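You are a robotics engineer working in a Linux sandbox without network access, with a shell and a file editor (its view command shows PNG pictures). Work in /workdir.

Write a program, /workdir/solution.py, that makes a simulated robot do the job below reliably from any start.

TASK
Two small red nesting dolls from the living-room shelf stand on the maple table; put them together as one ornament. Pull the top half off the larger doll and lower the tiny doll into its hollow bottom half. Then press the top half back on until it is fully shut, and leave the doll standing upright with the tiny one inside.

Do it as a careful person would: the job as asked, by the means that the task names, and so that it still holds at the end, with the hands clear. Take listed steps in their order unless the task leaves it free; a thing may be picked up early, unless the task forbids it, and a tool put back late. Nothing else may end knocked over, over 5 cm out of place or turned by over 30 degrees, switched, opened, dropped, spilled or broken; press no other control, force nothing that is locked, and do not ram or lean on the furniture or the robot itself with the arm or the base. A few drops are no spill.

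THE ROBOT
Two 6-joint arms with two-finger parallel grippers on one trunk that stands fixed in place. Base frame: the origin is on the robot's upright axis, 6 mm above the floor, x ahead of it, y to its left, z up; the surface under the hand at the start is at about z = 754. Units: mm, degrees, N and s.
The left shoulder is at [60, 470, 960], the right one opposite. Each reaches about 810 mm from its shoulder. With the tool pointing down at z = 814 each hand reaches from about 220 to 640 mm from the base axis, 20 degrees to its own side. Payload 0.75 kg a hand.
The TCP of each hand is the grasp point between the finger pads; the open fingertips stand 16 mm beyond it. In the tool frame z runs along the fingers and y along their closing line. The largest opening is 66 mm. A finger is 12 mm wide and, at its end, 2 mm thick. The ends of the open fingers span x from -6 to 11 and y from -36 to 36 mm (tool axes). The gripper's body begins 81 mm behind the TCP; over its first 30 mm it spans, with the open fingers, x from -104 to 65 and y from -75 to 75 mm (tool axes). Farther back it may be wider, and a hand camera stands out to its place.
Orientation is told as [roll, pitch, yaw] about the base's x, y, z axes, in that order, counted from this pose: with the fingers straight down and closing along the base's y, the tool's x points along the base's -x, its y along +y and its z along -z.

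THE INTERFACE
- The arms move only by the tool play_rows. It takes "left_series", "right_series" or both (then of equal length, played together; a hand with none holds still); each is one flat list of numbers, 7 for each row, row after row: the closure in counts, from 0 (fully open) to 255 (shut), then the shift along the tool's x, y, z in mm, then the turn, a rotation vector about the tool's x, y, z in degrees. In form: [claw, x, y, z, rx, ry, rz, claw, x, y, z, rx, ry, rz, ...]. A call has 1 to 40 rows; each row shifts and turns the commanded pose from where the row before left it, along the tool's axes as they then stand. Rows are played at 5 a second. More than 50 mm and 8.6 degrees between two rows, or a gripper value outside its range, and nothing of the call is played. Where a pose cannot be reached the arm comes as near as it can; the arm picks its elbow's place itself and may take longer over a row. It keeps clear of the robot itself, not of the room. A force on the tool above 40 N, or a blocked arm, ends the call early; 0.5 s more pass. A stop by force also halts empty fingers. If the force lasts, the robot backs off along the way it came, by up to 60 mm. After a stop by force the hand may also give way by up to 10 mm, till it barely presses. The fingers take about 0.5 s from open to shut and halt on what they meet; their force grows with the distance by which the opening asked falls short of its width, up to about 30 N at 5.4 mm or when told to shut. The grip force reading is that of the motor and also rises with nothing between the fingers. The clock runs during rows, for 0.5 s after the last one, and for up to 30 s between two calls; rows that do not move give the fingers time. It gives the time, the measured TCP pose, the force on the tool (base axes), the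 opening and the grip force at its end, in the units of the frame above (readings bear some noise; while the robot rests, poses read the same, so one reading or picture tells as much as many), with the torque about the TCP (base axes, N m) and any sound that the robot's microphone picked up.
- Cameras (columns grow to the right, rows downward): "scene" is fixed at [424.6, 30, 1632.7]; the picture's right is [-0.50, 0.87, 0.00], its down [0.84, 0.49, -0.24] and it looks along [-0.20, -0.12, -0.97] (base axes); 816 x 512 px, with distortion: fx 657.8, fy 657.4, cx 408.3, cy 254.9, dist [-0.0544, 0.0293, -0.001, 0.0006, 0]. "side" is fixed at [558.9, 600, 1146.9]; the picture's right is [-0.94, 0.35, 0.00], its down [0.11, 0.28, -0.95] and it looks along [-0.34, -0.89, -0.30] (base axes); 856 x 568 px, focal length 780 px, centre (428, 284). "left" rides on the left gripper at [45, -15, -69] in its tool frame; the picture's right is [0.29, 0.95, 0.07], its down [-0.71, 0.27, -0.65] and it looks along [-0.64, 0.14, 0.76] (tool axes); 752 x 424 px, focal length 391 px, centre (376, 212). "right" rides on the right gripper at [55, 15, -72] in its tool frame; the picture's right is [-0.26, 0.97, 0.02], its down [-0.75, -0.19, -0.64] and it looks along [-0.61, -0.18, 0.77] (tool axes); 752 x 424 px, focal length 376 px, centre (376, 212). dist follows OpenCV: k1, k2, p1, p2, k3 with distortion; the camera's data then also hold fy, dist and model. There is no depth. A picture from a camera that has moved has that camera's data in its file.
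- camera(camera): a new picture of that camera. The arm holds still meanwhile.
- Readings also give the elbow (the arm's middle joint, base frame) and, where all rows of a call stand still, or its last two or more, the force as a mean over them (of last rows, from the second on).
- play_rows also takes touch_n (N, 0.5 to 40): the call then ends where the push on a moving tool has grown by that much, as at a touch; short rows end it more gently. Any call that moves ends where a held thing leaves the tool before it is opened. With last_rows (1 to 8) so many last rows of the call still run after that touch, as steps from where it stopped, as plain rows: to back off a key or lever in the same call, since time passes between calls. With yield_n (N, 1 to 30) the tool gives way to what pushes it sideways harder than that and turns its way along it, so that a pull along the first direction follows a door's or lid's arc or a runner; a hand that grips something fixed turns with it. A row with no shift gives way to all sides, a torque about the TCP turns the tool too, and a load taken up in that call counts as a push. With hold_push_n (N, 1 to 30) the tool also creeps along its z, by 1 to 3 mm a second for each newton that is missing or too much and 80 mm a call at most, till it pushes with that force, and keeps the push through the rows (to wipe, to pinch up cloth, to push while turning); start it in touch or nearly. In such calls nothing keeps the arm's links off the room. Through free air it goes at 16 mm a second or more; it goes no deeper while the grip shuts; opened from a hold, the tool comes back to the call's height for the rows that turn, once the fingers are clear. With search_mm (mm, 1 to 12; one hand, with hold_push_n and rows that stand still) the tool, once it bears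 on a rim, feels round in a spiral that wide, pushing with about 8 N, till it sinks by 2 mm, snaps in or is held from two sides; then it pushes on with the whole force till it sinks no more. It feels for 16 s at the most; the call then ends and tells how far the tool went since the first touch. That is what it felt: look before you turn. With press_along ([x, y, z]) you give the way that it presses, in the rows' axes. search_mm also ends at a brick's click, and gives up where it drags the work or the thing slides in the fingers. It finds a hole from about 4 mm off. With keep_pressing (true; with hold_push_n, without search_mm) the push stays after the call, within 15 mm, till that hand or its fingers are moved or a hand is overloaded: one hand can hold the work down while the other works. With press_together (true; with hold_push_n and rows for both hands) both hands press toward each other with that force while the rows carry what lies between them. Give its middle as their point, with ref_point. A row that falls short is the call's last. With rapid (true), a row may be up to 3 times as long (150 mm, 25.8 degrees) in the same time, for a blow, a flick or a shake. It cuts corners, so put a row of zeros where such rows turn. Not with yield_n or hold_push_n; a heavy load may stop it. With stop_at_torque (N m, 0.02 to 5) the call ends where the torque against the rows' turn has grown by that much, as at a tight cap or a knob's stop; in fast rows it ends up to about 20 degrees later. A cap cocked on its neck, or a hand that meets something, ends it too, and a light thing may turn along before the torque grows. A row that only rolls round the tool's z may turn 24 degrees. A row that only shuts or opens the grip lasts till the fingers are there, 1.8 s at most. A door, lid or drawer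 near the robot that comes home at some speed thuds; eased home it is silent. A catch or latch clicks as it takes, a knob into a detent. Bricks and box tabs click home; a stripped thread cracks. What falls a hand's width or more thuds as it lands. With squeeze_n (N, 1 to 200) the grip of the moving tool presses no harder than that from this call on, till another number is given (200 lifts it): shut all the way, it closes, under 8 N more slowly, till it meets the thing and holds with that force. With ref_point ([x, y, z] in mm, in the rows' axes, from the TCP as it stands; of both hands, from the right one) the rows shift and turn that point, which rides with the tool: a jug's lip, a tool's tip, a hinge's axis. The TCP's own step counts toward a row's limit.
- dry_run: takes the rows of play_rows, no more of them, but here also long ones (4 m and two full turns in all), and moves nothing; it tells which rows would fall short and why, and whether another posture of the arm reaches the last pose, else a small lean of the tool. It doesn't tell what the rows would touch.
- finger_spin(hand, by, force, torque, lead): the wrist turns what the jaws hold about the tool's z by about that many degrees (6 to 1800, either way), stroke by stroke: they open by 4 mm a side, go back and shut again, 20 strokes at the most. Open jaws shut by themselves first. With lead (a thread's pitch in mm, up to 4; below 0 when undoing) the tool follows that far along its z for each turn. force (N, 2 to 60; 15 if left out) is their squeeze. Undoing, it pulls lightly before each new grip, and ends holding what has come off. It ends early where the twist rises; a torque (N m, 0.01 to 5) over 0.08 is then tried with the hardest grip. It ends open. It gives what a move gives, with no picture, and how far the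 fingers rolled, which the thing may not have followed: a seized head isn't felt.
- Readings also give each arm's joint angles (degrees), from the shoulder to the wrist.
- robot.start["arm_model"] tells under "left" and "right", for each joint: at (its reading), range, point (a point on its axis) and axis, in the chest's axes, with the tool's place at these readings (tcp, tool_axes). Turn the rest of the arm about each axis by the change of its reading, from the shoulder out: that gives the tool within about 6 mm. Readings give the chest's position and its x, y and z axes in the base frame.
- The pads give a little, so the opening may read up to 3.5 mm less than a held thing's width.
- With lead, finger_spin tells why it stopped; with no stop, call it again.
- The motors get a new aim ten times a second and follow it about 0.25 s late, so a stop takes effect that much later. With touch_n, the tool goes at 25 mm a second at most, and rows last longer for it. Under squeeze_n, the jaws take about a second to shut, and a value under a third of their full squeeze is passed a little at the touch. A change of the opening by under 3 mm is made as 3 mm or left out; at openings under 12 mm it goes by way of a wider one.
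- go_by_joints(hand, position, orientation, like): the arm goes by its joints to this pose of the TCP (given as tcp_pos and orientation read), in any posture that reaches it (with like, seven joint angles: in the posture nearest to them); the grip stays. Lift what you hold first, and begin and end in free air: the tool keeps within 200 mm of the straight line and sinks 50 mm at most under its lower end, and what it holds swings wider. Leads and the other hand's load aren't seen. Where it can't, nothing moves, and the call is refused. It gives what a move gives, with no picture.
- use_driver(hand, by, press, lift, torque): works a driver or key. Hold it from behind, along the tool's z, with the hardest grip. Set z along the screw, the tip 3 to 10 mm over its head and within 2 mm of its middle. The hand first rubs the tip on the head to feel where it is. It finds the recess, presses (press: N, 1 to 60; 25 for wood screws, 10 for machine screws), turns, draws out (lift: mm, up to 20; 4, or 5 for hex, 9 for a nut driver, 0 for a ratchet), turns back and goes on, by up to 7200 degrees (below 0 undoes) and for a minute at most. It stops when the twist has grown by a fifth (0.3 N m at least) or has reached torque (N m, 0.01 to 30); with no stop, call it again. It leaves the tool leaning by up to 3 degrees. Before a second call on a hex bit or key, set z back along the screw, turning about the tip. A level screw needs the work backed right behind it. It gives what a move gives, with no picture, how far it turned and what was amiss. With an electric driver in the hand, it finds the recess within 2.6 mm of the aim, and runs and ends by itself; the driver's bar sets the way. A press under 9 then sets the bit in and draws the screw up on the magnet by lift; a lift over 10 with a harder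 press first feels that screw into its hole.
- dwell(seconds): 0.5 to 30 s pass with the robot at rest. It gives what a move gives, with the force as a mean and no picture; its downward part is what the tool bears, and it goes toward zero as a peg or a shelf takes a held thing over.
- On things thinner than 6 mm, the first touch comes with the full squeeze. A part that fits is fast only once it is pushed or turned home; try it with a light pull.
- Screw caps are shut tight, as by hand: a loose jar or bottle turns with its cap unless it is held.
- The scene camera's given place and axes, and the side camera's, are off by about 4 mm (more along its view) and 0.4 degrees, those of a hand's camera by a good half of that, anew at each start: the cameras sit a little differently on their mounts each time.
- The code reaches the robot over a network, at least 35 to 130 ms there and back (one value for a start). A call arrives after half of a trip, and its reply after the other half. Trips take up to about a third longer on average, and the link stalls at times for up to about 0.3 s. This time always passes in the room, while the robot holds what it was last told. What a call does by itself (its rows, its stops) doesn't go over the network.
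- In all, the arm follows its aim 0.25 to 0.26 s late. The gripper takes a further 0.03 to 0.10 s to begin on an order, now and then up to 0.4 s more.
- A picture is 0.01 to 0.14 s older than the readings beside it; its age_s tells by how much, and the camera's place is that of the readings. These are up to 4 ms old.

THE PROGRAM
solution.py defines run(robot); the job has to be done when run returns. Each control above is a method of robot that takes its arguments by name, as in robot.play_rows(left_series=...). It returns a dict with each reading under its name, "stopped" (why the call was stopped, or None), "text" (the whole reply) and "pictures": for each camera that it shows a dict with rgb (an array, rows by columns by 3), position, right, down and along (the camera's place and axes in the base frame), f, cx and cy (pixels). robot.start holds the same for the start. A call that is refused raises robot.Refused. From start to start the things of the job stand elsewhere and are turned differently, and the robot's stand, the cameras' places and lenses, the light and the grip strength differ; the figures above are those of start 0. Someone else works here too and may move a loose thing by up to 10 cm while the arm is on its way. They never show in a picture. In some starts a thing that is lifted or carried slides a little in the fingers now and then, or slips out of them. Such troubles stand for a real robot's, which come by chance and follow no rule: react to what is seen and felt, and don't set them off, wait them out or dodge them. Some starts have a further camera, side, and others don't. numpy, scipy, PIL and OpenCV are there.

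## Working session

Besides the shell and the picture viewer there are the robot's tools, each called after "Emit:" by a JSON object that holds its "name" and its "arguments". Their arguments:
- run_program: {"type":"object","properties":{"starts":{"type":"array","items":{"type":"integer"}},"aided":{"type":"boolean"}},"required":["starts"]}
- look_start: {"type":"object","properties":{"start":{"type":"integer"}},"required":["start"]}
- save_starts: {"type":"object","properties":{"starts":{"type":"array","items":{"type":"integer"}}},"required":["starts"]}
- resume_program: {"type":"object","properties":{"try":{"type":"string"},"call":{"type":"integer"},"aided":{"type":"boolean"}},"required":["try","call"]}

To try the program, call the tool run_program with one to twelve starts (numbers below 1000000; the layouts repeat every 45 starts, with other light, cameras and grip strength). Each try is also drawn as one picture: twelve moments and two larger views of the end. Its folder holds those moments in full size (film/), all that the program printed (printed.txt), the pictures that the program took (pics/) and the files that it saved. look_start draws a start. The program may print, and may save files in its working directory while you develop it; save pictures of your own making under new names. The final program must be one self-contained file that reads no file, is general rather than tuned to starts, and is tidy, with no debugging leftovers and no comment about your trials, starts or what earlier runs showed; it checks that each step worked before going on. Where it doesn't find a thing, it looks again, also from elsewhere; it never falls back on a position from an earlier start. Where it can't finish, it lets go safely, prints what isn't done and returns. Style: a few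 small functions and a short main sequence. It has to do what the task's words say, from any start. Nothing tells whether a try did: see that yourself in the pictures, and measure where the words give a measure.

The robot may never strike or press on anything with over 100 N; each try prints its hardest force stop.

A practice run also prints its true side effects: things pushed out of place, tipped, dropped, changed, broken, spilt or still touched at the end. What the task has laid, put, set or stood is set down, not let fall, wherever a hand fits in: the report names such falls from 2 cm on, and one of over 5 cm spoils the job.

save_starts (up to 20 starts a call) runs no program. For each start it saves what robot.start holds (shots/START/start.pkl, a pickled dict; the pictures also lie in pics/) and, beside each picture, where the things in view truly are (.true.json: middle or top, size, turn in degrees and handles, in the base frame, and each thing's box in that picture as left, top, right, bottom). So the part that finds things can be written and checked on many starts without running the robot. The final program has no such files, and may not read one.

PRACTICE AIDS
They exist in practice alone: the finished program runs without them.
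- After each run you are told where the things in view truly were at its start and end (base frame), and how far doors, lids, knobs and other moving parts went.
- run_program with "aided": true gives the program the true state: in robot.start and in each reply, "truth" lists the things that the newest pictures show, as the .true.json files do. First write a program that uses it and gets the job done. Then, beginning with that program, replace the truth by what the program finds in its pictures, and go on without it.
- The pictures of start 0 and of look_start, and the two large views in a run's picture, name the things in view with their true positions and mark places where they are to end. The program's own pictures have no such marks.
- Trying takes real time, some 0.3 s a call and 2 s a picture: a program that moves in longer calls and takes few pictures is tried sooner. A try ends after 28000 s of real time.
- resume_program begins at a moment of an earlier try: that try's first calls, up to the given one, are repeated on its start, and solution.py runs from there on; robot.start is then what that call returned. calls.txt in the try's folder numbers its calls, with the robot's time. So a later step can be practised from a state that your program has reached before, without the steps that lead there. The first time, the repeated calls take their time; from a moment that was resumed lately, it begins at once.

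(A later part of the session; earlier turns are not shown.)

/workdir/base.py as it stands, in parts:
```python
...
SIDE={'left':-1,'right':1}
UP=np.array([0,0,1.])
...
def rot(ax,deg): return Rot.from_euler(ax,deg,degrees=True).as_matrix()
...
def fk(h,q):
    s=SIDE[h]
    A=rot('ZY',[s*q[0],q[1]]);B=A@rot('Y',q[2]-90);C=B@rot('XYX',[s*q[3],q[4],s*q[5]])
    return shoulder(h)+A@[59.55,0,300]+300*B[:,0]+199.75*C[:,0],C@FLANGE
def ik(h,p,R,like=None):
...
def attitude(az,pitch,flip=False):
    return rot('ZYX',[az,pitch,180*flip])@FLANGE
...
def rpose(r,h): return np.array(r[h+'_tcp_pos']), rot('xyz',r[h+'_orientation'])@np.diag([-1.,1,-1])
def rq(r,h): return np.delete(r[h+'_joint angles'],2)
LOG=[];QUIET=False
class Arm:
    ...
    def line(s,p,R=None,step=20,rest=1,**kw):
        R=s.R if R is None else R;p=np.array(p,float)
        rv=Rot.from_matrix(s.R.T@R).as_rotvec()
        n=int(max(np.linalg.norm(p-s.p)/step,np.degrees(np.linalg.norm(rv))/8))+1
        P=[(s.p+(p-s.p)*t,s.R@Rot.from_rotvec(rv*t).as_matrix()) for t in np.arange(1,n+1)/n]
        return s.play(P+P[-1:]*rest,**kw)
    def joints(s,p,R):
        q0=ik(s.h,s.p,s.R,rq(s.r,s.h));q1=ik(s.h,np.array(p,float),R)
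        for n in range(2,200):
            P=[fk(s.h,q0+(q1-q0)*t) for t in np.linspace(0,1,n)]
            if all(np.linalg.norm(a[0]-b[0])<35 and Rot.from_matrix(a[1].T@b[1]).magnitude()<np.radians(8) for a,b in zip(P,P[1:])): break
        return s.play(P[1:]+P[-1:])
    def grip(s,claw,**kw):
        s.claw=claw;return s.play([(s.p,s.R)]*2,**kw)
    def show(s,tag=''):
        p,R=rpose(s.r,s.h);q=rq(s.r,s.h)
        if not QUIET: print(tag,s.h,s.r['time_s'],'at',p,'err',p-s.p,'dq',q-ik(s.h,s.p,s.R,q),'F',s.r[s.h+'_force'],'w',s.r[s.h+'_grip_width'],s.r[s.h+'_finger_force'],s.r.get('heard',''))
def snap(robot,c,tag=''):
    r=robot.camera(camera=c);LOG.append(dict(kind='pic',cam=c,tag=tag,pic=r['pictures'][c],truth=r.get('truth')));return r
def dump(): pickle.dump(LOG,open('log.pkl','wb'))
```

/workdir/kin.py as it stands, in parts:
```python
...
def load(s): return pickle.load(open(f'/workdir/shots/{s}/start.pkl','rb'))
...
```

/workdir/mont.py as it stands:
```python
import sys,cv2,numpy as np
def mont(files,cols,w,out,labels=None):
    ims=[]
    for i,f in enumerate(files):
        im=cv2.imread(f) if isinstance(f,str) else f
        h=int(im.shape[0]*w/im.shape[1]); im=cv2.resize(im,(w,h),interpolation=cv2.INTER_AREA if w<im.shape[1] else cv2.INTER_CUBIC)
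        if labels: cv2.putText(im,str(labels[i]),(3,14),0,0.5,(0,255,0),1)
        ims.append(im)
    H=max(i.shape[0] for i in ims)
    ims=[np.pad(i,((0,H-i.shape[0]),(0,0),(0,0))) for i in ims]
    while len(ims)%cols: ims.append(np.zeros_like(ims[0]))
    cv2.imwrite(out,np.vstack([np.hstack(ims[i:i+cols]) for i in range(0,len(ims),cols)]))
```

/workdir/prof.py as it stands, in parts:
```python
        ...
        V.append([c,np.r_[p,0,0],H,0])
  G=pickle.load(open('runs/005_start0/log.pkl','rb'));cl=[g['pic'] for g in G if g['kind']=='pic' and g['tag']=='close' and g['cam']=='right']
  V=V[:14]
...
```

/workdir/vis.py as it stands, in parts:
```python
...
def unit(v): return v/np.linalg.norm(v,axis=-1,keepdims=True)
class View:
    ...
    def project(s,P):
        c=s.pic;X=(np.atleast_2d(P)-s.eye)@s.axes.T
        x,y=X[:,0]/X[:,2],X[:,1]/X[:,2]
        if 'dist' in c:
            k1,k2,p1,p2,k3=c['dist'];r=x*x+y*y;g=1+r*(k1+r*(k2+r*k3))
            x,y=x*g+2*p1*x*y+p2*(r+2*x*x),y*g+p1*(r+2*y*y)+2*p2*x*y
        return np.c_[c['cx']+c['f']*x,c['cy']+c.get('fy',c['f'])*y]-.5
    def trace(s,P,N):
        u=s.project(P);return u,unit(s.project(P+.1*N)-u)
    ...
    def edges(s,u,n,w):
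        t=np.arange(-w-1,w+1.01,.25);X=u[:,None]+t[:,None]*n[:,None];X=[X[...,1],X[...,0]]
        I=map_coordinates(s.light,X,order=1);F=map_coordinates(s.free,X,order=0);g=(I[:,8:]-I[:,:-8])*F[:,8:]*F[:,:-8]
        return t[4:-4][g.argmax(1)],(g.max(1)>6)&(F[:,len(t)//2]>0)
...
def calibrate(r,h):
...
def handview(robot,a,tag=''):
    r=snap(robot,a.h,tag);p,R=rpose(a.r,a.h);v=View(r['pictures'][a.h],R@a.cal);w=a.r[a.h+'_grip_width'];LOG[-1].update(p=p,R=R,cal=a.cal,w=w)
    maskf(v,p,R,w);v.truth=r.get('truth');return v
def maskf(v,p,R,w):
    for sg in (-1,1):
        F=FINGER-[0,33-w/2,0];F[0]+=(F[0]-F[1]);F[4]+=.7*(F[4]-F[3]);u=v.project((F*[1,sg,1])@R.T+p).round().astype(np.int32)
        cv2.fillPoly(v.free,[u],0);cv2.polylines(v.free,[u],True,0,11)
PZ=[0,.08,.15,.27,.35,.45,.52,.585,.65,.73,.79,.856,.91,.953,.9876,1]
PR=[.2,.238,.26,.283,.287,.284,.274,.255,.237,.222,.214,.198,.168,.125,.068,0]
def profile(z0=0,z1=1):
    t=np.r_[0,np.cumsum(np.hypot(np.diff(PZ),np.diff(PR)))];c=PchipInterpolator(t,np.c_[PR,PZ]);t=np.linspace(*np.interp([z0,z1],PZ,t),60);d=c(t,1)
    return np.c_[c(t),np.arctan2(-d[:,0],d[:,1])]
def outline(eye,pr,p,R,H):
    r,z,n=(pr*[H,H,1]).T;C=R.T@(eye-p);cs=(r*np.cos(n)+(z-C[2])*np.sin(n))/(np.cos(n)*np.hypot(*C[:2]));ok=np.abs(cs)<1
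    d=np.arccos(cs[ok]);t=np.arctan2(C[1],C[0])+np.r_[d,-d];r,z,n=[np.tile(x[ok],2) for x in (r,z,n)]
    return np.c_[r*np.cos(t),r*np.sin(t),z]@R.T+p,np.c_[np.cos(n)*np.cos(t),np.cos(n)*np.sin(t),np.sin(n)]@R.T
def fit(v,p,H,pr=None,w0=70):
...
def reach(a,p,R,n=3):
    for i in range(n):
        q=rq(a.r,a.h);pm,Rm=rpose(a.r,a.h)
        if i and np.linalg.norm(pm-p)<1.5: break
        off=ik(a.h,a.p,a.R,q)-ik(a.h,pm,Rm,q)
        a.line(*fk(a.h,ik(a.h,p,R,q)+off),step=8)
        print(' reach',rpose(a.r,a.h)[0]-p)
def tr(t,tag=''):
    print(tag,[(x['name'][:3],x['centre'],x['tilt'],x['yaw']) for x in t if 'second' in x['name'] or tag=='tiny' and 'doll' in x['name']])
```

View /workdir/pics/m.png

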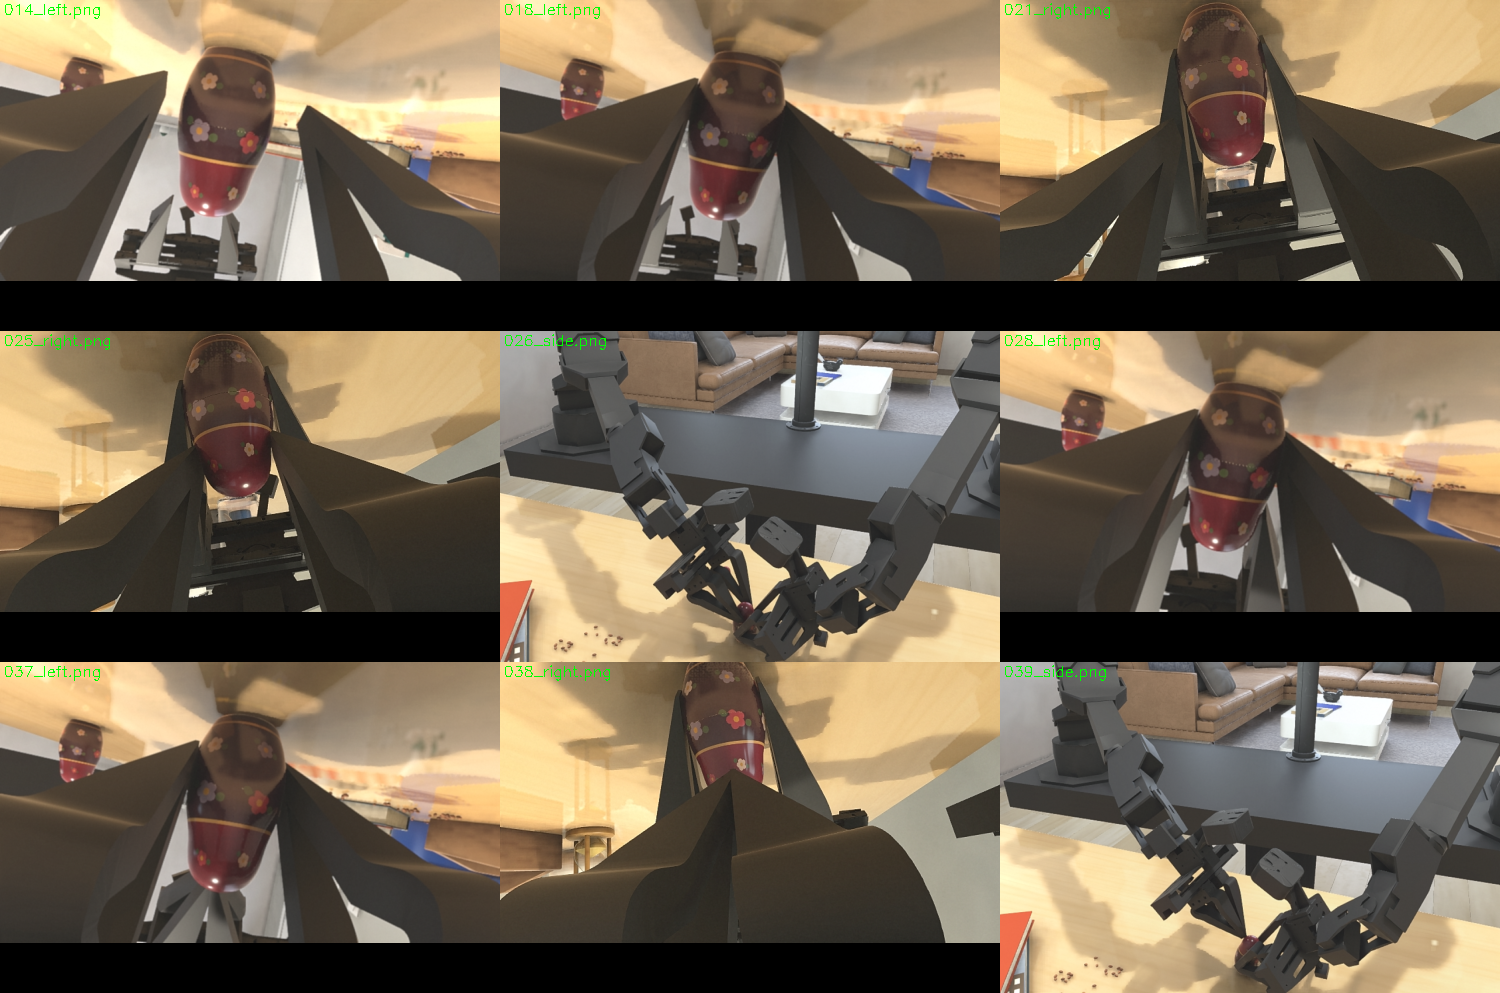

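```bash
cd /workdir; cat > an.py <<'E'
from base import *
import glob
def jac(h,q):
    p,R=fk(h,q);J=[]
    for d in np.eye(6)*.01:
        p2,R2=fk(h,q+d);J.append(np.r_[(p2-p)/1000,Rot.from_matrix(R2@R.T).as_rotvec()]/np.radians(.01))
    return np.array(J).T
for f in sorted(glob.glob('runs/*/log.pkl')):
  G=pickle.load(open(f,'rb'))
  for h in SIDE:
    X=[];Y=[]
    for g in G:
        if g['kind']=='move' and g['h']==h:
            if g['r']['stopped']: break
            r=g['r'];q=rq(r,h);X.append(q-ik(h,g['p'],g['R'],q));Y.append(jac(h,q).T@np.r_[r[h+'_force'],r[h+'_ft_torque']])
    if len(X)<8: continue
    X=np.array(X);Y=np.array(Y)
    print(f[5:8],h,len(X),[(round(float(np.polyfit(X[:,j],Y[:,j],1)[0]),2),round(float(np.polyfit(X[:,j],Y[:,j],1)[1]),2),round(float(np.corrcoef(X[:,j],Y[:,j])[0,1]),2)) for j in range(6)])
E
python3 an.py
cat > prof2.py <<'E'
exec(open('base.py').read());exec(open('vis.py').read())
from scipy.optimize import least_squares
from scipy.interpolate import CubicSpline
from mont import mont
V=[]
for run,idx,d,H in (('007_start0',(1,2),[480,-5,754],59),('008_start6',(0,1,2,3,4),[473,72,751],57.7),('009_start6',(0,1,2,3,4),[473,72,751],57.7)):
    P=[g for g in pickle.load(open(f'runs/{run}/log.pkl','rb')) if g['kind']=='pic']
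    for i in idx:
        g=P[i];v=View(g['pic'],g['R']@g['cal']);maskf(v,g['p'],g['R'],g['w']);p,R=fit(v,np.array(d,float),H);V.append([v,np.r_[p,Rot.from_matrix(R).as_rotvec(degrees=True)[:2]],H])
for g in [g for g in pickle.load(open('runs/005_start0/log.pkl','rb')) if g['kind']=='pic' and g['tag']=='close' and g['cam']=='right'][1:]:
    v=View(g['pic']);p,R=fit(v,np.array([480,-5,754.]),59);V.append([v,np.r_[p,0,0],59])
ANG=np.radians([-68,-60,-50,-35,-18,0,15,30,42,52,60,68,76,83,90]);RHO=np.interp(ANG,np.arctan2(np.array(PZ)-.5,PR),np.hypot(np.array(PZ)-.5,PR))
def prof(rho):
    a=np.linspace(ANG[0],ANG[-1],120);sp=CubicSpline(ANG,rho,bc_type=('natural','clamped'));r=sp(a)*np.cos(a);z=.5+sp(a)*np.sin(a)
    return r,z,np.arctan2(-np.gradient(r),np.gradient(z))
rho=RHO.copy();zr=np.array([.6,.05])
for it in range(8):
    E=[];r,z,n=prof(rho)
    for v,x,H in V:
        R=rot('xy',x[3:]);C=R.T@(v.eye-x[:3])/H;cs=(r*np.cos(n)+(z-C[2])*np.sin(n))/(np.cos(n)*np.hypot(*C[:2]));k=np.nonzero((abs(cs)<1)&(z>.06))[0];t0=np.arctan2(C[1],C[0]);t=t0+np.r_[np.arccos(cs[k]),-np.arccos(cs[k])];k=np.r_[k,k]
        u,m=v.trace(H*np.c_[r[k]*np.cos(t),r[k]*np.sin(t),z[k]]@R.T+x[:3],np.c_[np.cos(n[k])*np.cos(t),np.cos(n[k])*np.sin(t),np.sin(n[k])]@R.T);e,ok=v.edges(u,m,3);rings=[]
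        for zz in zr:
            a=t0+np.linspace(-1.15,1.15,40);rr=np.interp(zz,z,r);ur=v.project(H*np.c_[rr*np.cos(a),rr*np.sin(a),zz+0*a]@R.T+x[:3]);mr=unit(np.gradient(ur,axis=0))@[[0,1],[-1,0]]
            w=7 if it<3 else 3;s=np.arange(-w-2,w+2.01,.125);X=ur[:,None]+s[:,None]*mr[:,None];I=map_coordinates(v.light,[X[...,1],X[...,0]],order=3);gq=2*I[:,16:-16]-I[:,32:]-I[:,:-32]
            rings.append((a,ur+s[16:-16][gq.argmax(1)][:,None]*mr,mr,(gq.max(1)>3)&(ur[:,1]>10)))
        E.append((k,t,u+e[:,None]*m,m,ok,rings))
    def res(y):
        r,z,n=prof(y[:15]);o=[[(y[14]-.5)*1e4,(r.max()-.2871)*1e4],np.diff(y[:15]-RHO,2)*30]
        for i,((v,_,H),(k,t,e,m,ok,rings)) in enumerate(zip(V,E)):
            x=y[17+5*i:22+5*i];R=rot('xy',x[3:]);o.append(((v.project(H*np.c_[r[k]*np.cos(t),r[k]*np.sin(t),z[k]]@R.T+x[:3])-e)*m).sum(1)[ok])
            for zz,(a,e,m,ok) in zip(y[15:17],rings):
                rr=np.interp(zz,z,r);o.append(((v.project(H*np.c_[rr*np.cos(a),rr*np.sin(a),zz+0*a]@R.T+x[:3])-e)*m).sum(1)[ok])
        return np.concatenate(o)
    S=least_squares(res,np.r_[rho,zr,np.concatenate([v[1] for v in V])],loss='soft_l1',f_scale=.3,max_nfev=25,x_scale='jac');rho=S.x[:15];zr=S.x[15:17]
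    for i,v in enumerate(V): v[1]=S.x[17+5*i:22+5*i]
print(np.median(abs(S.fun)));print(np.array([v[1] for v in V]));np.set_printoptions(precision=4);r,z,n=prof(rho);print(zr,np.interp(zr,z,r));Z=[0,.05,.1,.15,.2,.25,.3,.35,.4,.45,.5,.55,.6,.65,.7,.75,.8,.85,.9,.95,.98];print(np.interp(Z,z,r),np.degrees(np.interp(Z,z,n)).round())
ims=[]
for i in (1,3,11,13):
    v=V[i][0];u=np.vstack([E[i][2]]+[r[1] for r in E[i][5]]);m=((u.min(0)+u.max(0))/2);w=np.ptp(u,axis=0).max()*.6;k=700/(2*w)
    im=cv2.warpAffine(v.rgb[...,::-1],np.array([[k,0,-(m[0]-w*.65)*k],[0,k,-(m[1]-w)*k]]),(455,700),flags=cv2.INTER_CUBIC)
    x=V[i][1];u=v.project(outline(v.eye,np.c_[r,z,n],x[:3],rot('xy',x[3:]),V[i][2])[0])
    for a in u[::2]: cv2.circle(im,(int((a[0]-m[0]+w*.65)*k),int((a[1]-m[1]+w)*k)),1,(0,255,0),-1)
    ims.append(im[::-1,::-1].copy())
mont(ims,4,400,'pics/m.png')
E
python3 prof2.py | grep -v ^fit
```

```text
005 left 8 [(1.99, 0.53, 0.66), (-0.26, -0.26, -0.17), (11.23, -2.3, 0.86), (0.26, -0.22, 0.35), (-6.58, -0.34, -0.68), (0.06, 0.02, 0.47)]
005 right 76 [(2.51, 0.01, 0.48), (1.21, -0.54, 0.35), (8.43, 2.93, 0.51), (0.16, -0.07, 0.33), (4.28, -0.7, 0.62), (0.07, -0.0, 0.28)]
006 right 135 [(1.6, 0.08, 0.5), (1.66, -0.88, 0.82), (5.11, 0.49, 0.29), (-0.12, 0.07, -0.21), (1.69, -1.42, 0.29), (0.04, 0.01, 0.16)]
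007 right 15 [(3.3, 0.74, 0.86), (2.44, -1.49, 0.98), (4.94, 2.54, 0.54), (0.4, -0.09, 0.72), (2.91, -0.16, 0.73), (0.09, -0.19, 0.56)]
008 right 19 [(4.38, 0.59, 0.88), (2.65, -1.19, 0.98), (4.41, -0.61, 0.72), (0.2, -0.03, 0.29), (4.19, -0.81, 0.87), (0.23, 0.06, 0.58)]
009 right 11 [(3.09, 0.79, 0.63), (0.94, -0.43, 0.58), (5.16, 2.62, 0.6), (0.73, -0.03, 0.59), (5.36, -0.66, 0.71), (-0.08, 0.01, -0.33)]
0.25001176292449334
[[481.21  -1.44 754.99  -0.24   2.94]
 [481.42  -0.97 754.74  -0.6    2.81]
 [475.09  67.23 743.87  -2.2   -3.6 ]
 [474.51  67.65 744.05  -2.    -3.87]
 [482.52  72.91 754.73  -0.8    2.08]
 [480.67  73.89 754.38  -0.84   2.06]
 [478.84  74.36 754.06  -1.26   1.87]
 [475.25  70.16 745.88  -1.2   -3.62]
 [475.65  70.04 746.19  -0.73  -3.68]
 [483.41  75.64 753.56   0.18   2.71]
 [482.71  76.03 753.57   1.09   2.72]
 [480.24  76.18 753.71   0.79   2.62]
 [477.32  -1.66 759.39   2.47  -1.07]
 [476.28  -3.27 759.22   2.1   -0.57]]
[0.6328 0.0641] [0.2467 0.2305]
[0.21   0.2264 0.2409 0.2562 0.2703 0.2796 0.2848 0.287  0.2862 0.2822 0.2764 0.2697 0.2573 0.2414 0.2289 0.2199 0.2121 0.2008 0.1797 0.1356 0.0863] [-20. -17. -16. -17. -13.  -8.  -4.  -1.   3.   6.   7.  10.  17.  16.  12.   9.  10.  17.  30.  52.  65.]
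```

View /workdir/pics/m.png

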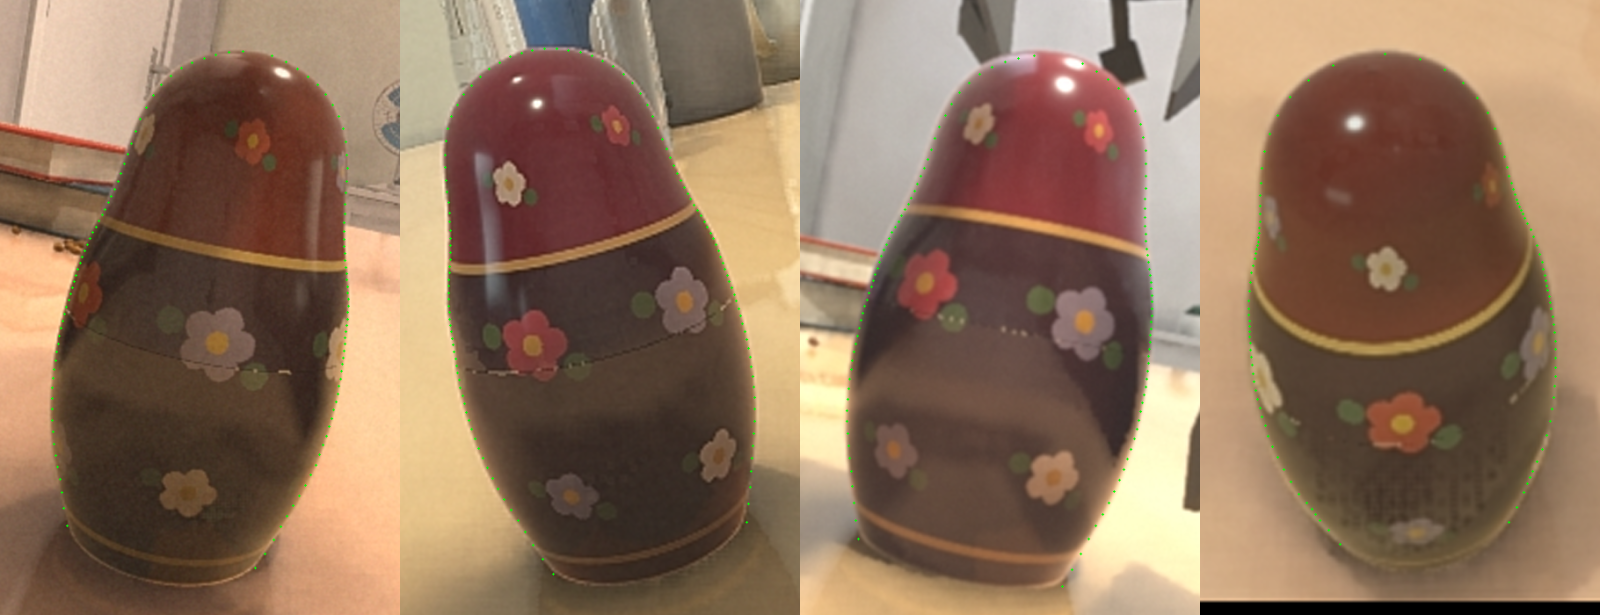

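```bash
cd /workdir; python3 - <<'E'
s=open('vis.py').read()
a=s.index('PZ=');b=s.index('def profile')
s=s[:a]+"""PZ=[0,.05,.1,.15,.2,.25,.3,.35,.4,.45,.5,.55,.6,.65,.7,.75,.8,.85,.9,.95,.98,.995,1]
PR=[.21,.2264,.2415,.2562,.2698,.2796,.2848,.287,.2862,.2826,.2768,.269,.257,.2418,.229,.2199,.2121,.2008,.1797,.1356,.0863,.043,0]
"""+s[b:]
s+='''
def jac(h,q):
    p,R=fk(h,q);return np.array([(fk(h,q+d)[0]-p)/1000/np.radians(.01) for d in np.eye(6)*.01]).T
KJ=np.array([3.8,2.5,5,.5,4,1])
def both(A,B,PA,PB):
    kw={}
    for s,P in ((A,PA),(B,PB)):
        rows=[]
        for p,R in P:
            rows+=[int(s.claw),*(s.R.T@(p-s.p)),*Rot.from_matrix(s.R.T@R).as_rotvec(degrees=True)];s.p,s.R=p,R
        kw[s.h+'_series']=[float(x) for x in rows]
    A.r=B.r=A.robot.play_rows(**kw)
    for s in (A,B):
        if s.r['stopped']: print('STOPPED',s.r['stopped']);s.p,s.R=rpose(s.r,s.h)
        LOG.append(dict(kind='move',h=s.h,p=s.p,R=s.R,r={k:v for k,v in s.r.items() if k!='pictures'}))
'''
open('vis.py','w').write(s)
E
cat > e.py <<'E'
def run(robot):
    t={x['name'][:3]:x for x in robot.start['truth']};d=np.r_[t['sec']['centre'][:2],t['sec']['foot_top_z'][0]];H=t['top']['foot_top_z'][1]-d[2]
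    B=Arm(robot,'left',claw=50);T=Arm(robot,'right',claw=80)
    for a in (B,T): a.cal=calibrate(robot.start,a.h)
    RB=attitude(-95,37);RT=attitude(85,37)
    g=lambda p,R,h,pad,D=np.eye(3),past=0:(p+D@(UP*h-R@np.array(pad)+past*unit(R[:,2]*[1,1,0])),D@R)
    back=np.array([.3,0,-1.])
    T.joints(*g(d,RT,.6*H,-60*back));p,D=fit(handview(robot,T),d,H)
    reach(T,*g(p,RT,.7*H,[0,0,30],D),1);pT,DT=fit(handview(robot,T),p,H,w0=25)
    T.line(T.p+[-20,-130,60])
    B.joints(*g(d,RB,.6*H,-60*back));p,D=fit(handview(robot,B),d,H)
    reach(B,*g(p,RB,.28*H,[0,0,40],D),1);p,D=fit(handview(robot,B),p,H,w0=25)
    reach(B,*g(p,RB,9,[9,0,16],D));p,D=fit(handview(robot,B),p,H,w0=15)
    reach(B,*g(p,RB,6,[9,0,16],D))
    B.grip(255,squeeze_n=5);B.show();B.grip(255,squeeze_n=200);v=handview(robot,B);tr(v.truth)
    T.line(*g(pT,RT,.7*H,[0,0,35],DT))
    reach(T,*g(pT,RT,.61*H,[9,0,16],DT,3));handview(robot,T)
    T.grip(255,squeeze_n=5);T.show();T.grip(255,squeeze_n=200);T.show();tr(handview(robot,T).truth);snap(robot,'side')
    qT=ik(T.h,T.p,T.R);qB=ik(B.h,B.p,B.R);dT=jac(T.h,qT)[2]/KJ;dB=jac(B.h,qB)[2]/KJ
    for F in range(6,40,3):
        both(T,B,[fk(T.h,qT+dT*F)]*2,[fk(B.h,qB-dB*max(0,F-12))]*2);r=T.r
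        print(F,r['right_tcp_pos'],r['right_force'][2],r['right_grip_width'],r['right_finger_force'],r['left_tcp_pos'],r['left_grip_width'],r.get('heard',''),end='');t=handview(robot,B).truth;tr(t)
        t={x['name'][:3]:x for x in t}
        if t['top']['centre'][2]-t['sec']['centre'][2]>40 or T.r['right_grip_width']<10: break
    handview(robot,T);snap(robot,'side')
    dump()
E
cat base.py vis.py e.py > solution.py
```

```text
(no output)
```

Emit:
{"name": "run_program", "arguments": {"starts": [6,4], "aided": true}}

```text
start 6: the program ran to its end; ended at 38 s after 35 calls; force stops 0; side effects: the hand isn't clear of nesting doll; picture: runs/010_start6/film.png
truly, at the start (base frame, mm): second smallest nesting doll middle [473.0, 72.0, 766.0], turned 84.0 degrees; smallest nesting doll middle [381.0, 7.0, 770.0], turned -143.0 degrees; top of the second smallest nesting doll middle [473.0, 72.0, 793.0], turned 84.0 degrees; poetry book middle [618.0, -256.0, 784.0], turned 119.0 degrees; travel book middle [618.0, -256.0, 763.0], turned 132.0 degrees; tumbler middle [575.0, 430.0, 797.0], turned 47.0 degrees
truly, at the end (base frame, mm): second smallest nesting doll middle [484.0, 54.0, 766.0], turned -150.0 degrees; smallest nesting doll middle [381.0, 7.0, 770.0], turned -143.0 degrees; top of the second smallest nesting doll middle [484.0, 54.0, 793.0], turned -165.0 degrees; tea timer middle [732.0, 273.0, 814.0], turned 88.0 degrees; poetry book middle [618.0, -256.0, 784.0], turned 119.0 degrees; tumbler middle [575.0, 430.0, 797.0], turned 47.0 degrees; travel book middle [618.0, -256.0, 763.0], turned 132.0 degrees; wooden tray middle [908.0, 25.0, 782.0], turned 87.0 degrees
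fit [475.24  68.25 742.41] [-0.91 -3.7   0.01] 0.74 116 118
 reach [-0.36 -2.81 -4.07]
fit [474.92  68.25 743.35] [-0.98 -4.06  0.07] 0.66 112 118
fit [483.35  74.33 753.2 ] [-0.21  2.54  0.01] 0.7 110 117
 reach [-3.11  3.3  -4.84]
fit [482.89  74.69 753.43] [ 0.07  2.43 -0.01] 0.68 88 113
 reach [-1.63  0.91 -0.81]
 reach [ 1.07 -0.29 -0.51]
fit [480.37  75.43 753.08] [-0.09  2.5  -0.01] 0.7 103 112
 reach [ 1.89 -2.2  -0.74]
 reach [-0.21 -2.4   0.06]
 reach [-0.71  0.1  -1.94]
 left 23.4 at [480.6  84.1 773.3] err [-0.79 -3.63 -0.87] dq [ 0.33  0.52 -0.76 -0.05  0.18  0.18] F [4.7, -2.0, 0.2] w 31.6 6.6 
 [('sec', [470.0, 71.0, 766.0], 4, 89.0), ('top', [471.0, 71.0, 793.0], 4, 89.0)]
 reach [ 2.05 -0.3  -0.76]
 reach [ 1.15  1.2  -0.86]
 reach [ 0.35  0.4  -2.46]
 right 32.5 at [469.5  65.5 792.8] err [-0.39  1.07  0.45] dq [ 0.05  0.06 -0.2  -0.   -0.01  0.26] F [-4.8, -1.2, 1.7] w 30.6 6.4 
 right 33.4 at [469.5  65.5 792.8] err [-0.39  1.07  0.45] dq [ 0.05  0.06 -0.2  -0.2  -0.01  0.56] F [-3.8, -1.8, 1.8] w 29.9 27.6 
 [('sec', [470.0, 71.0, 766.0], 4, 89.0), ('top', [471.0, 71.0, 793.0], 4, 89.0)]
6 [470.2, 71.5, 806.8] -3.5 14.6 28.9 [480.4, 84.8, 772.5] 29.2 pop [('sec', [470.0, 69.0, 768.0], 11, 87.0), ('top', [470.0, 64.0, 794.0], 11, 70.0)]
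9 [470.1, 71.4, 807.2] -7.6 14.3 25.6 [480.9, 85.2, 772.5] 28.9  [('sec', [470.0, 69.0, 768.0], 11, 86.0), ('top', [470.0, 63.0, 794.0], 11, 70.0)]
STOPPED stopped in row 2 (left hand): the held thing left the tool; the commanded pose is now the measured one
STOPPED stopped in row 2 (left hand): the held thing left the tool; the commanded pose is now the measured one
12 [473.6, 71.7, 815.1] 1.3 0.0 22.7 [481.6, 85.9, 772.2] 0.0 snap [('sec', [484.0, 54.0, 766.0], 0, -150.0), ('top', [484.0, 54.0, 793.0], 0, -165.0)]

start 4: the program ran to its end; ended at 37 s after 34 calls; force stops 0; side effects: nesting doll is still touched; nesting doll/cap is still touched; picture: runs/010_start4/film.png
truly, at the start (base frame, mm): second smallest nesting doll middle [442.0, 8.0, 766.0], turned 79.0 degrees; smallest nesting doll middle [458.0, -85.0, 770.0], turned -151.0 degrees; top of the second smallest nesting doll middle [442.0, 8.0, 791.0], turned 79.0 degrees; tea timer middle [671.0, 129.0, 815.0], turned 90.0 degrees; poetry book middle [620.0, -387.0, 785.0], turned 89.0 degrees
truly, at the end (base frame, mm): second smallest nesting doll middle [442.0, 8.0, 766.0], turned 78.0 degrees; smallest nesting doll middle [458.0, -85.0, 770.0], turned -151.0 degrees; top of the second smallest nesting doll middle [445.0, 14.0, 808.0], turned 78.0 degrees; tea timer middle [671.0, 129.0, 815.0], turned 90.0 degrees; tumbler middle [660.0, 329.0, 798.0], turned 32.0 degrees; poetry book middle [620.0, -387.0, 785.0], turned 89.0 degrees; travel book middle [620.0, -387.0, 764.0], turned 102.0 degrees; wooden tray middle [872.0, -69.0, 783.0], turned 85.0 degrees
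fit [438.3    8.29 750.77] [ 0.12  0.69 -0.  ] 0.81 118 118
 reach [-0.37 -4.41 -5.1 ]
fit [438.44   8.34 750.72] [-0.07  0.32  0.  ] 0.76 120 120
fit [450.17  10.25 760.63] [ 0.1  -1.4  -0.01] 0.72 95 118
 reach [-1.21  6.5  -5.15]
fit [449.46  11.69 759.54] [ 0.09 -1.15 -0.  ] 0.75 97 118
 reach [-0.48 -0.18  0.73]
fit [450.19  12.62 758.14] [ 0.23 -1.36 -0.  ] 0.76 99 114
 reach [-1.49  0.04  0.41]
 reach [ 0.31 -1.06 -1.09]
 reach [ 1.01 -0.76  0.31]
 left 23.2 at [451.5  18.9 781.6] err [-1.47 -1.74  2.59] dq [ 0.27 -0.37  0.26  0.25 -0.16 -0.15] F [-3.1, 2.4, 2.6] w 30.0 5.2 
 [('sec', [443.0, 8.0, 766.0], 0, 78.0), ('top', [443.0, 8.0, 791.0], 0, 78.0)]
 reach [2.67 0.94 0.62]
 reach [2.47 1.74 0.82]
 reach [-1.63 -1.86 -5.68]
 right 32.5 at [438.2   0.1 793. ] err [ 4.01 -2.34 -1.22] dq [-0.4   0.33 -0.23  0.07  0.02  0.01] F [-2.2, -1.5, 0.4] w 29.3 5.9 
 right 33.5 at [438.1   0.3 793.1] err [ 3.91 -2.14 -1.12] dq [-0.4   0.33 -0.23 -0.03  0.02 -0.09] F [4.3, 1.0, -0.6] w 28.5 26.2 pop
 [('sec', [441.0, 7.0, 766.0], 0, 77.0), ('top', [441.0, 7.0, 791.0], 0, 78.0)]
6 [438.3, 0.4, 793.4] -6.8 28.5 26.6 [450.4, 18.3, 781.5] 29.3  [('sec', [441.0, 7.0, 766.0], 0, 77.0), ('top', [441.0, 8.0, 791.0], 1, 78.0)]
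9 [439.5, 4.0, 798.7] -8.4 28.5 26.1 [451.3, 19.1, 781.5] 29.3  [('sec', [442.0, 8.0, 766.0], 0, 78.0), ('top', [443.0, 11.0, 797.0], 2, 78.0)]
12 [441.2, 7.1, 809.7] -8.6 28.5 25.9 [451.3, 19.1, 781.5] 29.3  [('sec', [442.0, 8.0, 766.0], 0, 78.0), ('top', [445.0, 14.0, 808.0], 3, 78.0)]
```

```bash
cd /workdir; cat > crop.py <<'E'
import sys,glob
from mont import *
def crops(spec,cols=4,w=400):
    ims=[];L=[]
    for run,sel in spec:
        F=sorted(glob.glob(sorted(glob.glob('runs/'+run+'*/'))[-1]+'pics/*.png'));F=[f for f in F if '/000_' not in f]
        for i in sel:
            im=cv2.imread(F[i])
            if im.shape[0]==424: im=im[:340,170:590][::-1,::-1]
            ims.append(im.copy());L.append(F[i].split('/')[-1])
    mont(ims,cols,w,'pics/m.png',L)
if __name__=='__main__': crops(*[eval(a) for a in sys.argv[1:]])
E
python3 crop.py "[('010_start6',[5,7,9,11]),('010_start4',[5,7,11,12])]"; python3 -c "
from base import *
G=pickle.load(open('runs/010_start6/log.pkl','rb'))
for g in [g for g in G if g['kind']=='move'][-8:]: print(g['h'],rq(g['r'],g['h']),ik(g['h'],g['p'],g['R']))
"
```

```text
right [ 44.3  57.7  63.4  67.6  31.6 -94.4] [ 44.25  57.64  63.6   67.6   31.61 -94.66]
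right [ 44.3  57.7  63.4  67.4  31.6 -94.1] [ 44.25  57.64  63.6   67.6   31.61 -94.66]
right [ 44.6  56.9  62.9  68.3  31.9 -94. ] [ 44.25  56.04  63.15  68.6   31.61 -94.66]
left [  27.3   52.6   79.7   70.6   52.7 -115.2] [  26.97   52.08   80.36   70.65   52.52 -115.58]
right [ 44.6  56.9  62.9  68.2  31.9 -93.8] [ 44.25  55.24  62.92  69.09  31.61 -94.66]
left [  27.2   52.6   79.7   70.6   52.7 -115.4] [  26.97   52.08   80.36   70.65   52.52 -115.58]
right [ 44.3  56.3  62.8  69.   31.9 -94.1] [ 44.33  56.3   62.89  69.14  31.84 -94.22]
left [  27.1   52.6   79.8   70.6   52.6 -115.6] [  27.11   52.58   79.85   70.81   52.57 -115.71]
```

View /workdir/pics/m.png

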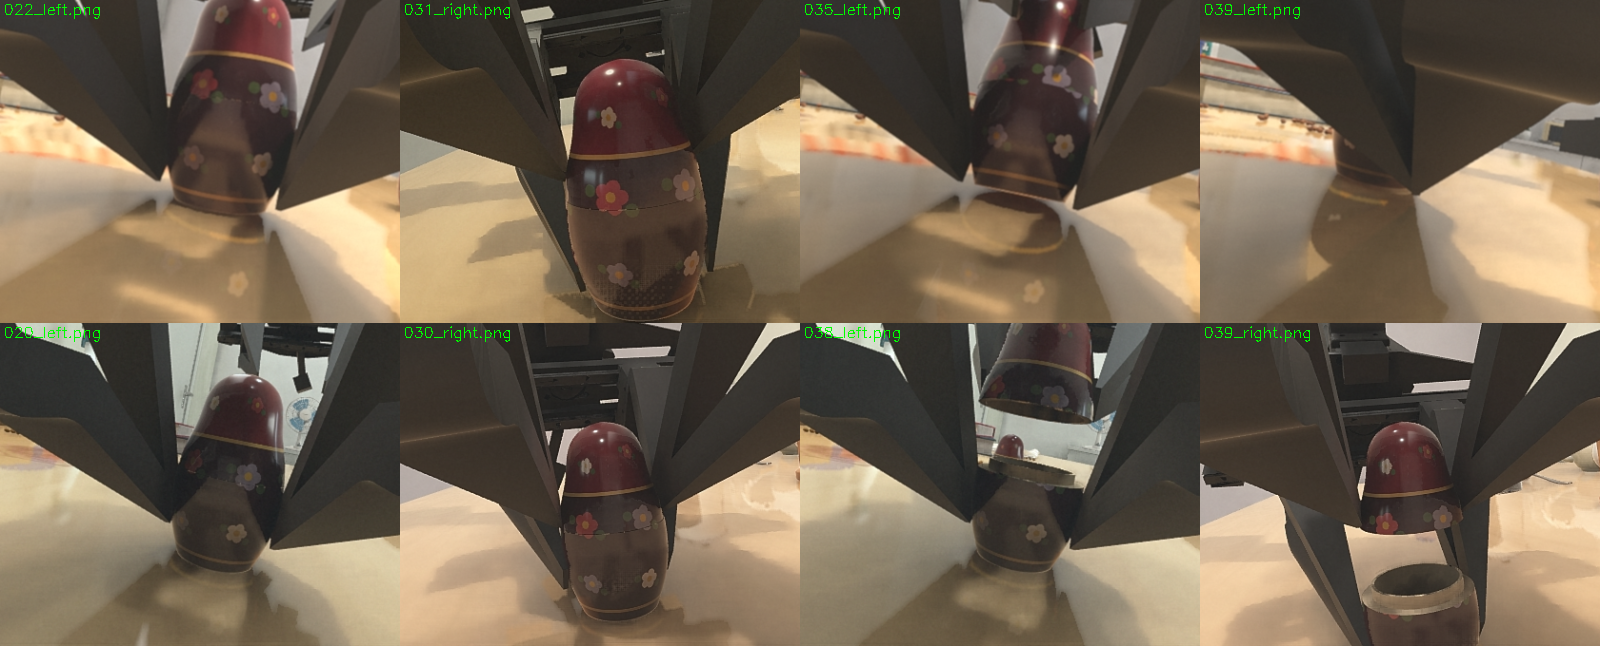

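```bash
cd /workdir; cp e.py e_pull.py; cat > e.py <<'E'
def run(robot):
    L=Arm(robot,'left');R=Arm(robot,'right');rng=np.random.default_rng(1)
    L.joints([450,170,900],attitude(-95,37));R.joints([450,-80,900],attitude(45,60))
    q0={a:ik(a.h,a.p,a.R) for a in (L,R)};lo=np.array([-.25,-1.9,-.1,-.4,-.7,-.3]);hi=np.array([.25,.5,.3,.4,0,.3])
    for i in range(120):
        P=[]
        for a in (L,R):
            q=rq(a.r,a.h);c=ik(a.h,a.p,a.R,q);t=q0[a]+rng.uniform(-1,1,6)*np.array([.6,.8,.8,1.5,1.2,1.5]);t=t+np.where(t>q,hi,lo);n=(1,3,6)[i%3]
            P.append([fk(a.h,c+(t-c)*min(1,k/n)) for k in range(1,n+2)])
        both(L,R,*P)
    dump()
E
cat base.py vis.py e.py > solution.py
cat > an.py <<'E'
from base import *
import glob
from scipy.optimize import least_squares
def fine(r,h):
    q=rq(r,h);p,R=rpose(r,h)
    def f(x):
        a,b=fk(h,x);return np.r_[x-q,a-p,Rot.from_matrix(b@R.T).as_rotvec(degrees=True)]
    return least_squares(f,q).x
rows=[]
for f in sorted(glob.glob('runs/011*/log.pkl')):
  G=pickle.load(open(f,'rb'))
  for h in SIDE:
    M=[g for g in G if g['h']==h];Q=np.array([fine(g['r'],h) for g in M]);C=np.array([ik(h,g['p'],g['R'],q) for g,q in zip(M,Q)]);D=np.diff(Q,axis=0);lead=(C-Q)[1:];ims=[]
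    for j in range(6):
        im=np.full((260,260,3),255,np.uint8);sy=60 if j==1 else 100;y0=70 if j==1 else 130
        for k in np.arange(-3,3.1,.5): cv2.line(im,(0,int(y0-k*sy)),(260,int(y0-k*sy)),(200,200,200) if k else (0,0,0));cv2.line(im,(int(130+k*70),0),(int(130+k*70),260),(200,200,200) if k else (0,0,0))
        for i,(d,l) in enumerate(zip(D[:,j],lead[:,j])): cv2.circle(im,(int(130+d*70),int(y0-l*sy)),2,[(0,0,255),(0,160,0),(255,0,0)][i%3],-1)
        cv2.rectangle(im,(0,0),(259,259),(0,0,0),2);ims.append(im)
    rows.append(np.hstack(ims))
cv2.imwrite('pics/m.png',np.vstack(rows))
E
```

```text
(no output)
```

Emit:
{"name": "run_program", "arguments": {"starts": [6,4], "aided": true}}

```text
start 6: the program ran to its end; ended at 178 s after 122 calls; force stops 0; side effects: none; picture: runs/011_start6/film.png
truly, at the start (base frame, mm): second smallest nesting doll middle [473.0, 72.0, 766.0], turned 84.0 degrees; smallest nesting doll middle [381.0, 7.0, 770.0], turned -143.0 degrees; top of the second smallest nesting doll middle [473.0, 72.0, 793.0], turned 84.0 degrees; poetry book middle [618.0, -256.0, 784.0], turned 119.0 degrees; travel book middle [618.0, -256.0, 763.0], turned 132.0 degrees; tumbler middle [575.0, 430.0, 797.0], turned 47.0 degrees
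truly, at the end (base frame, mm): second smallest nesting doll middle [473.0, 72.0, 766.0], turned 84.0 degrees; smallest nesting doll middle [381.0, 7.0, 770.0], turned -143.0 degrees; top of the second smallest nesting doll middle [473.0, 72.0, 793.0], turned 84.0 degrees; poetry book middle [618.0, -256.0, 784.0], turned 119.0 degrees; travel book middle [618.0, -256.0, 763.0], turned 132.0 degrees; tea timer middle [732.0, 273.0, 814.0], turned 88.0 degrees; tumbler middle [575.0, 430.0, 797.0], turned 47.0 degrees; mug middle [658.0, 530.0, 799.0], turned -149.0 degrees

start 4: the program ran to its end; ended at 178 s after 122 calls; force stops 0; side effects: none; picture: runs/011_start4/film.png
truly, at the start (base frame, mm): second smallest nesting doll middle [442.0, 8.0, 766.0], turned 79.0 degrees; smallest nesting doll middle [458.0, -85.0, 770.0], turned -151.0 degrees; top of the second smallest nesting doll middle [442.0, 8.0, 791.0], turned 79.0 degrees; tea timer middle [671.0, 129.0, 815.0], turned 90.0 degrees; poetry book middle [620.0, -387.0, 785.0], turned 89.0 degrees
truly, at the end (base frame, mm): second smallest nesting doll middle [442.0, 8.0, 766.0], turned 79.0 degrees; smallest nesting doll middle [458.0, -85.0, 770.0], turned -151.0 degrees; top of the second smallest nesting doll middle [442.0, 8.0, 791.0], turned 79.0 degrees; tea timer middle [671.0, 129.0, 815.0], turned 90.0 degrees; tumbler middle [660.0, 329.0, 798.0], turned 32.0 degrees; mug middle [662.0, 426.0, 800.0], turned -150.0 degrees; poetry book middle [620.0, -387.0, 785.0], turned 89.0 degrees; travel book middle [620.0, -387.0, 764.0], turned 102.0 degrees; teaspoon middle [753.0, 356.0, 759.0], turned 88.0 degrees; sugar bowl lid middle [847.0,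 279.0, 828.0], turned 112.0 degrees; mug middle [629.0, 550.0, 800.0], turned 107.0 degrees; sugar bowl middle [847.0, 279.0, 785.0], turned 112.0 degrees; wooden tray middle [872.0, -69.0, 783.0], turned 85.0 degrees
```

```bash
cd /workdir; python3 an.py
```

```text
(no output)
```

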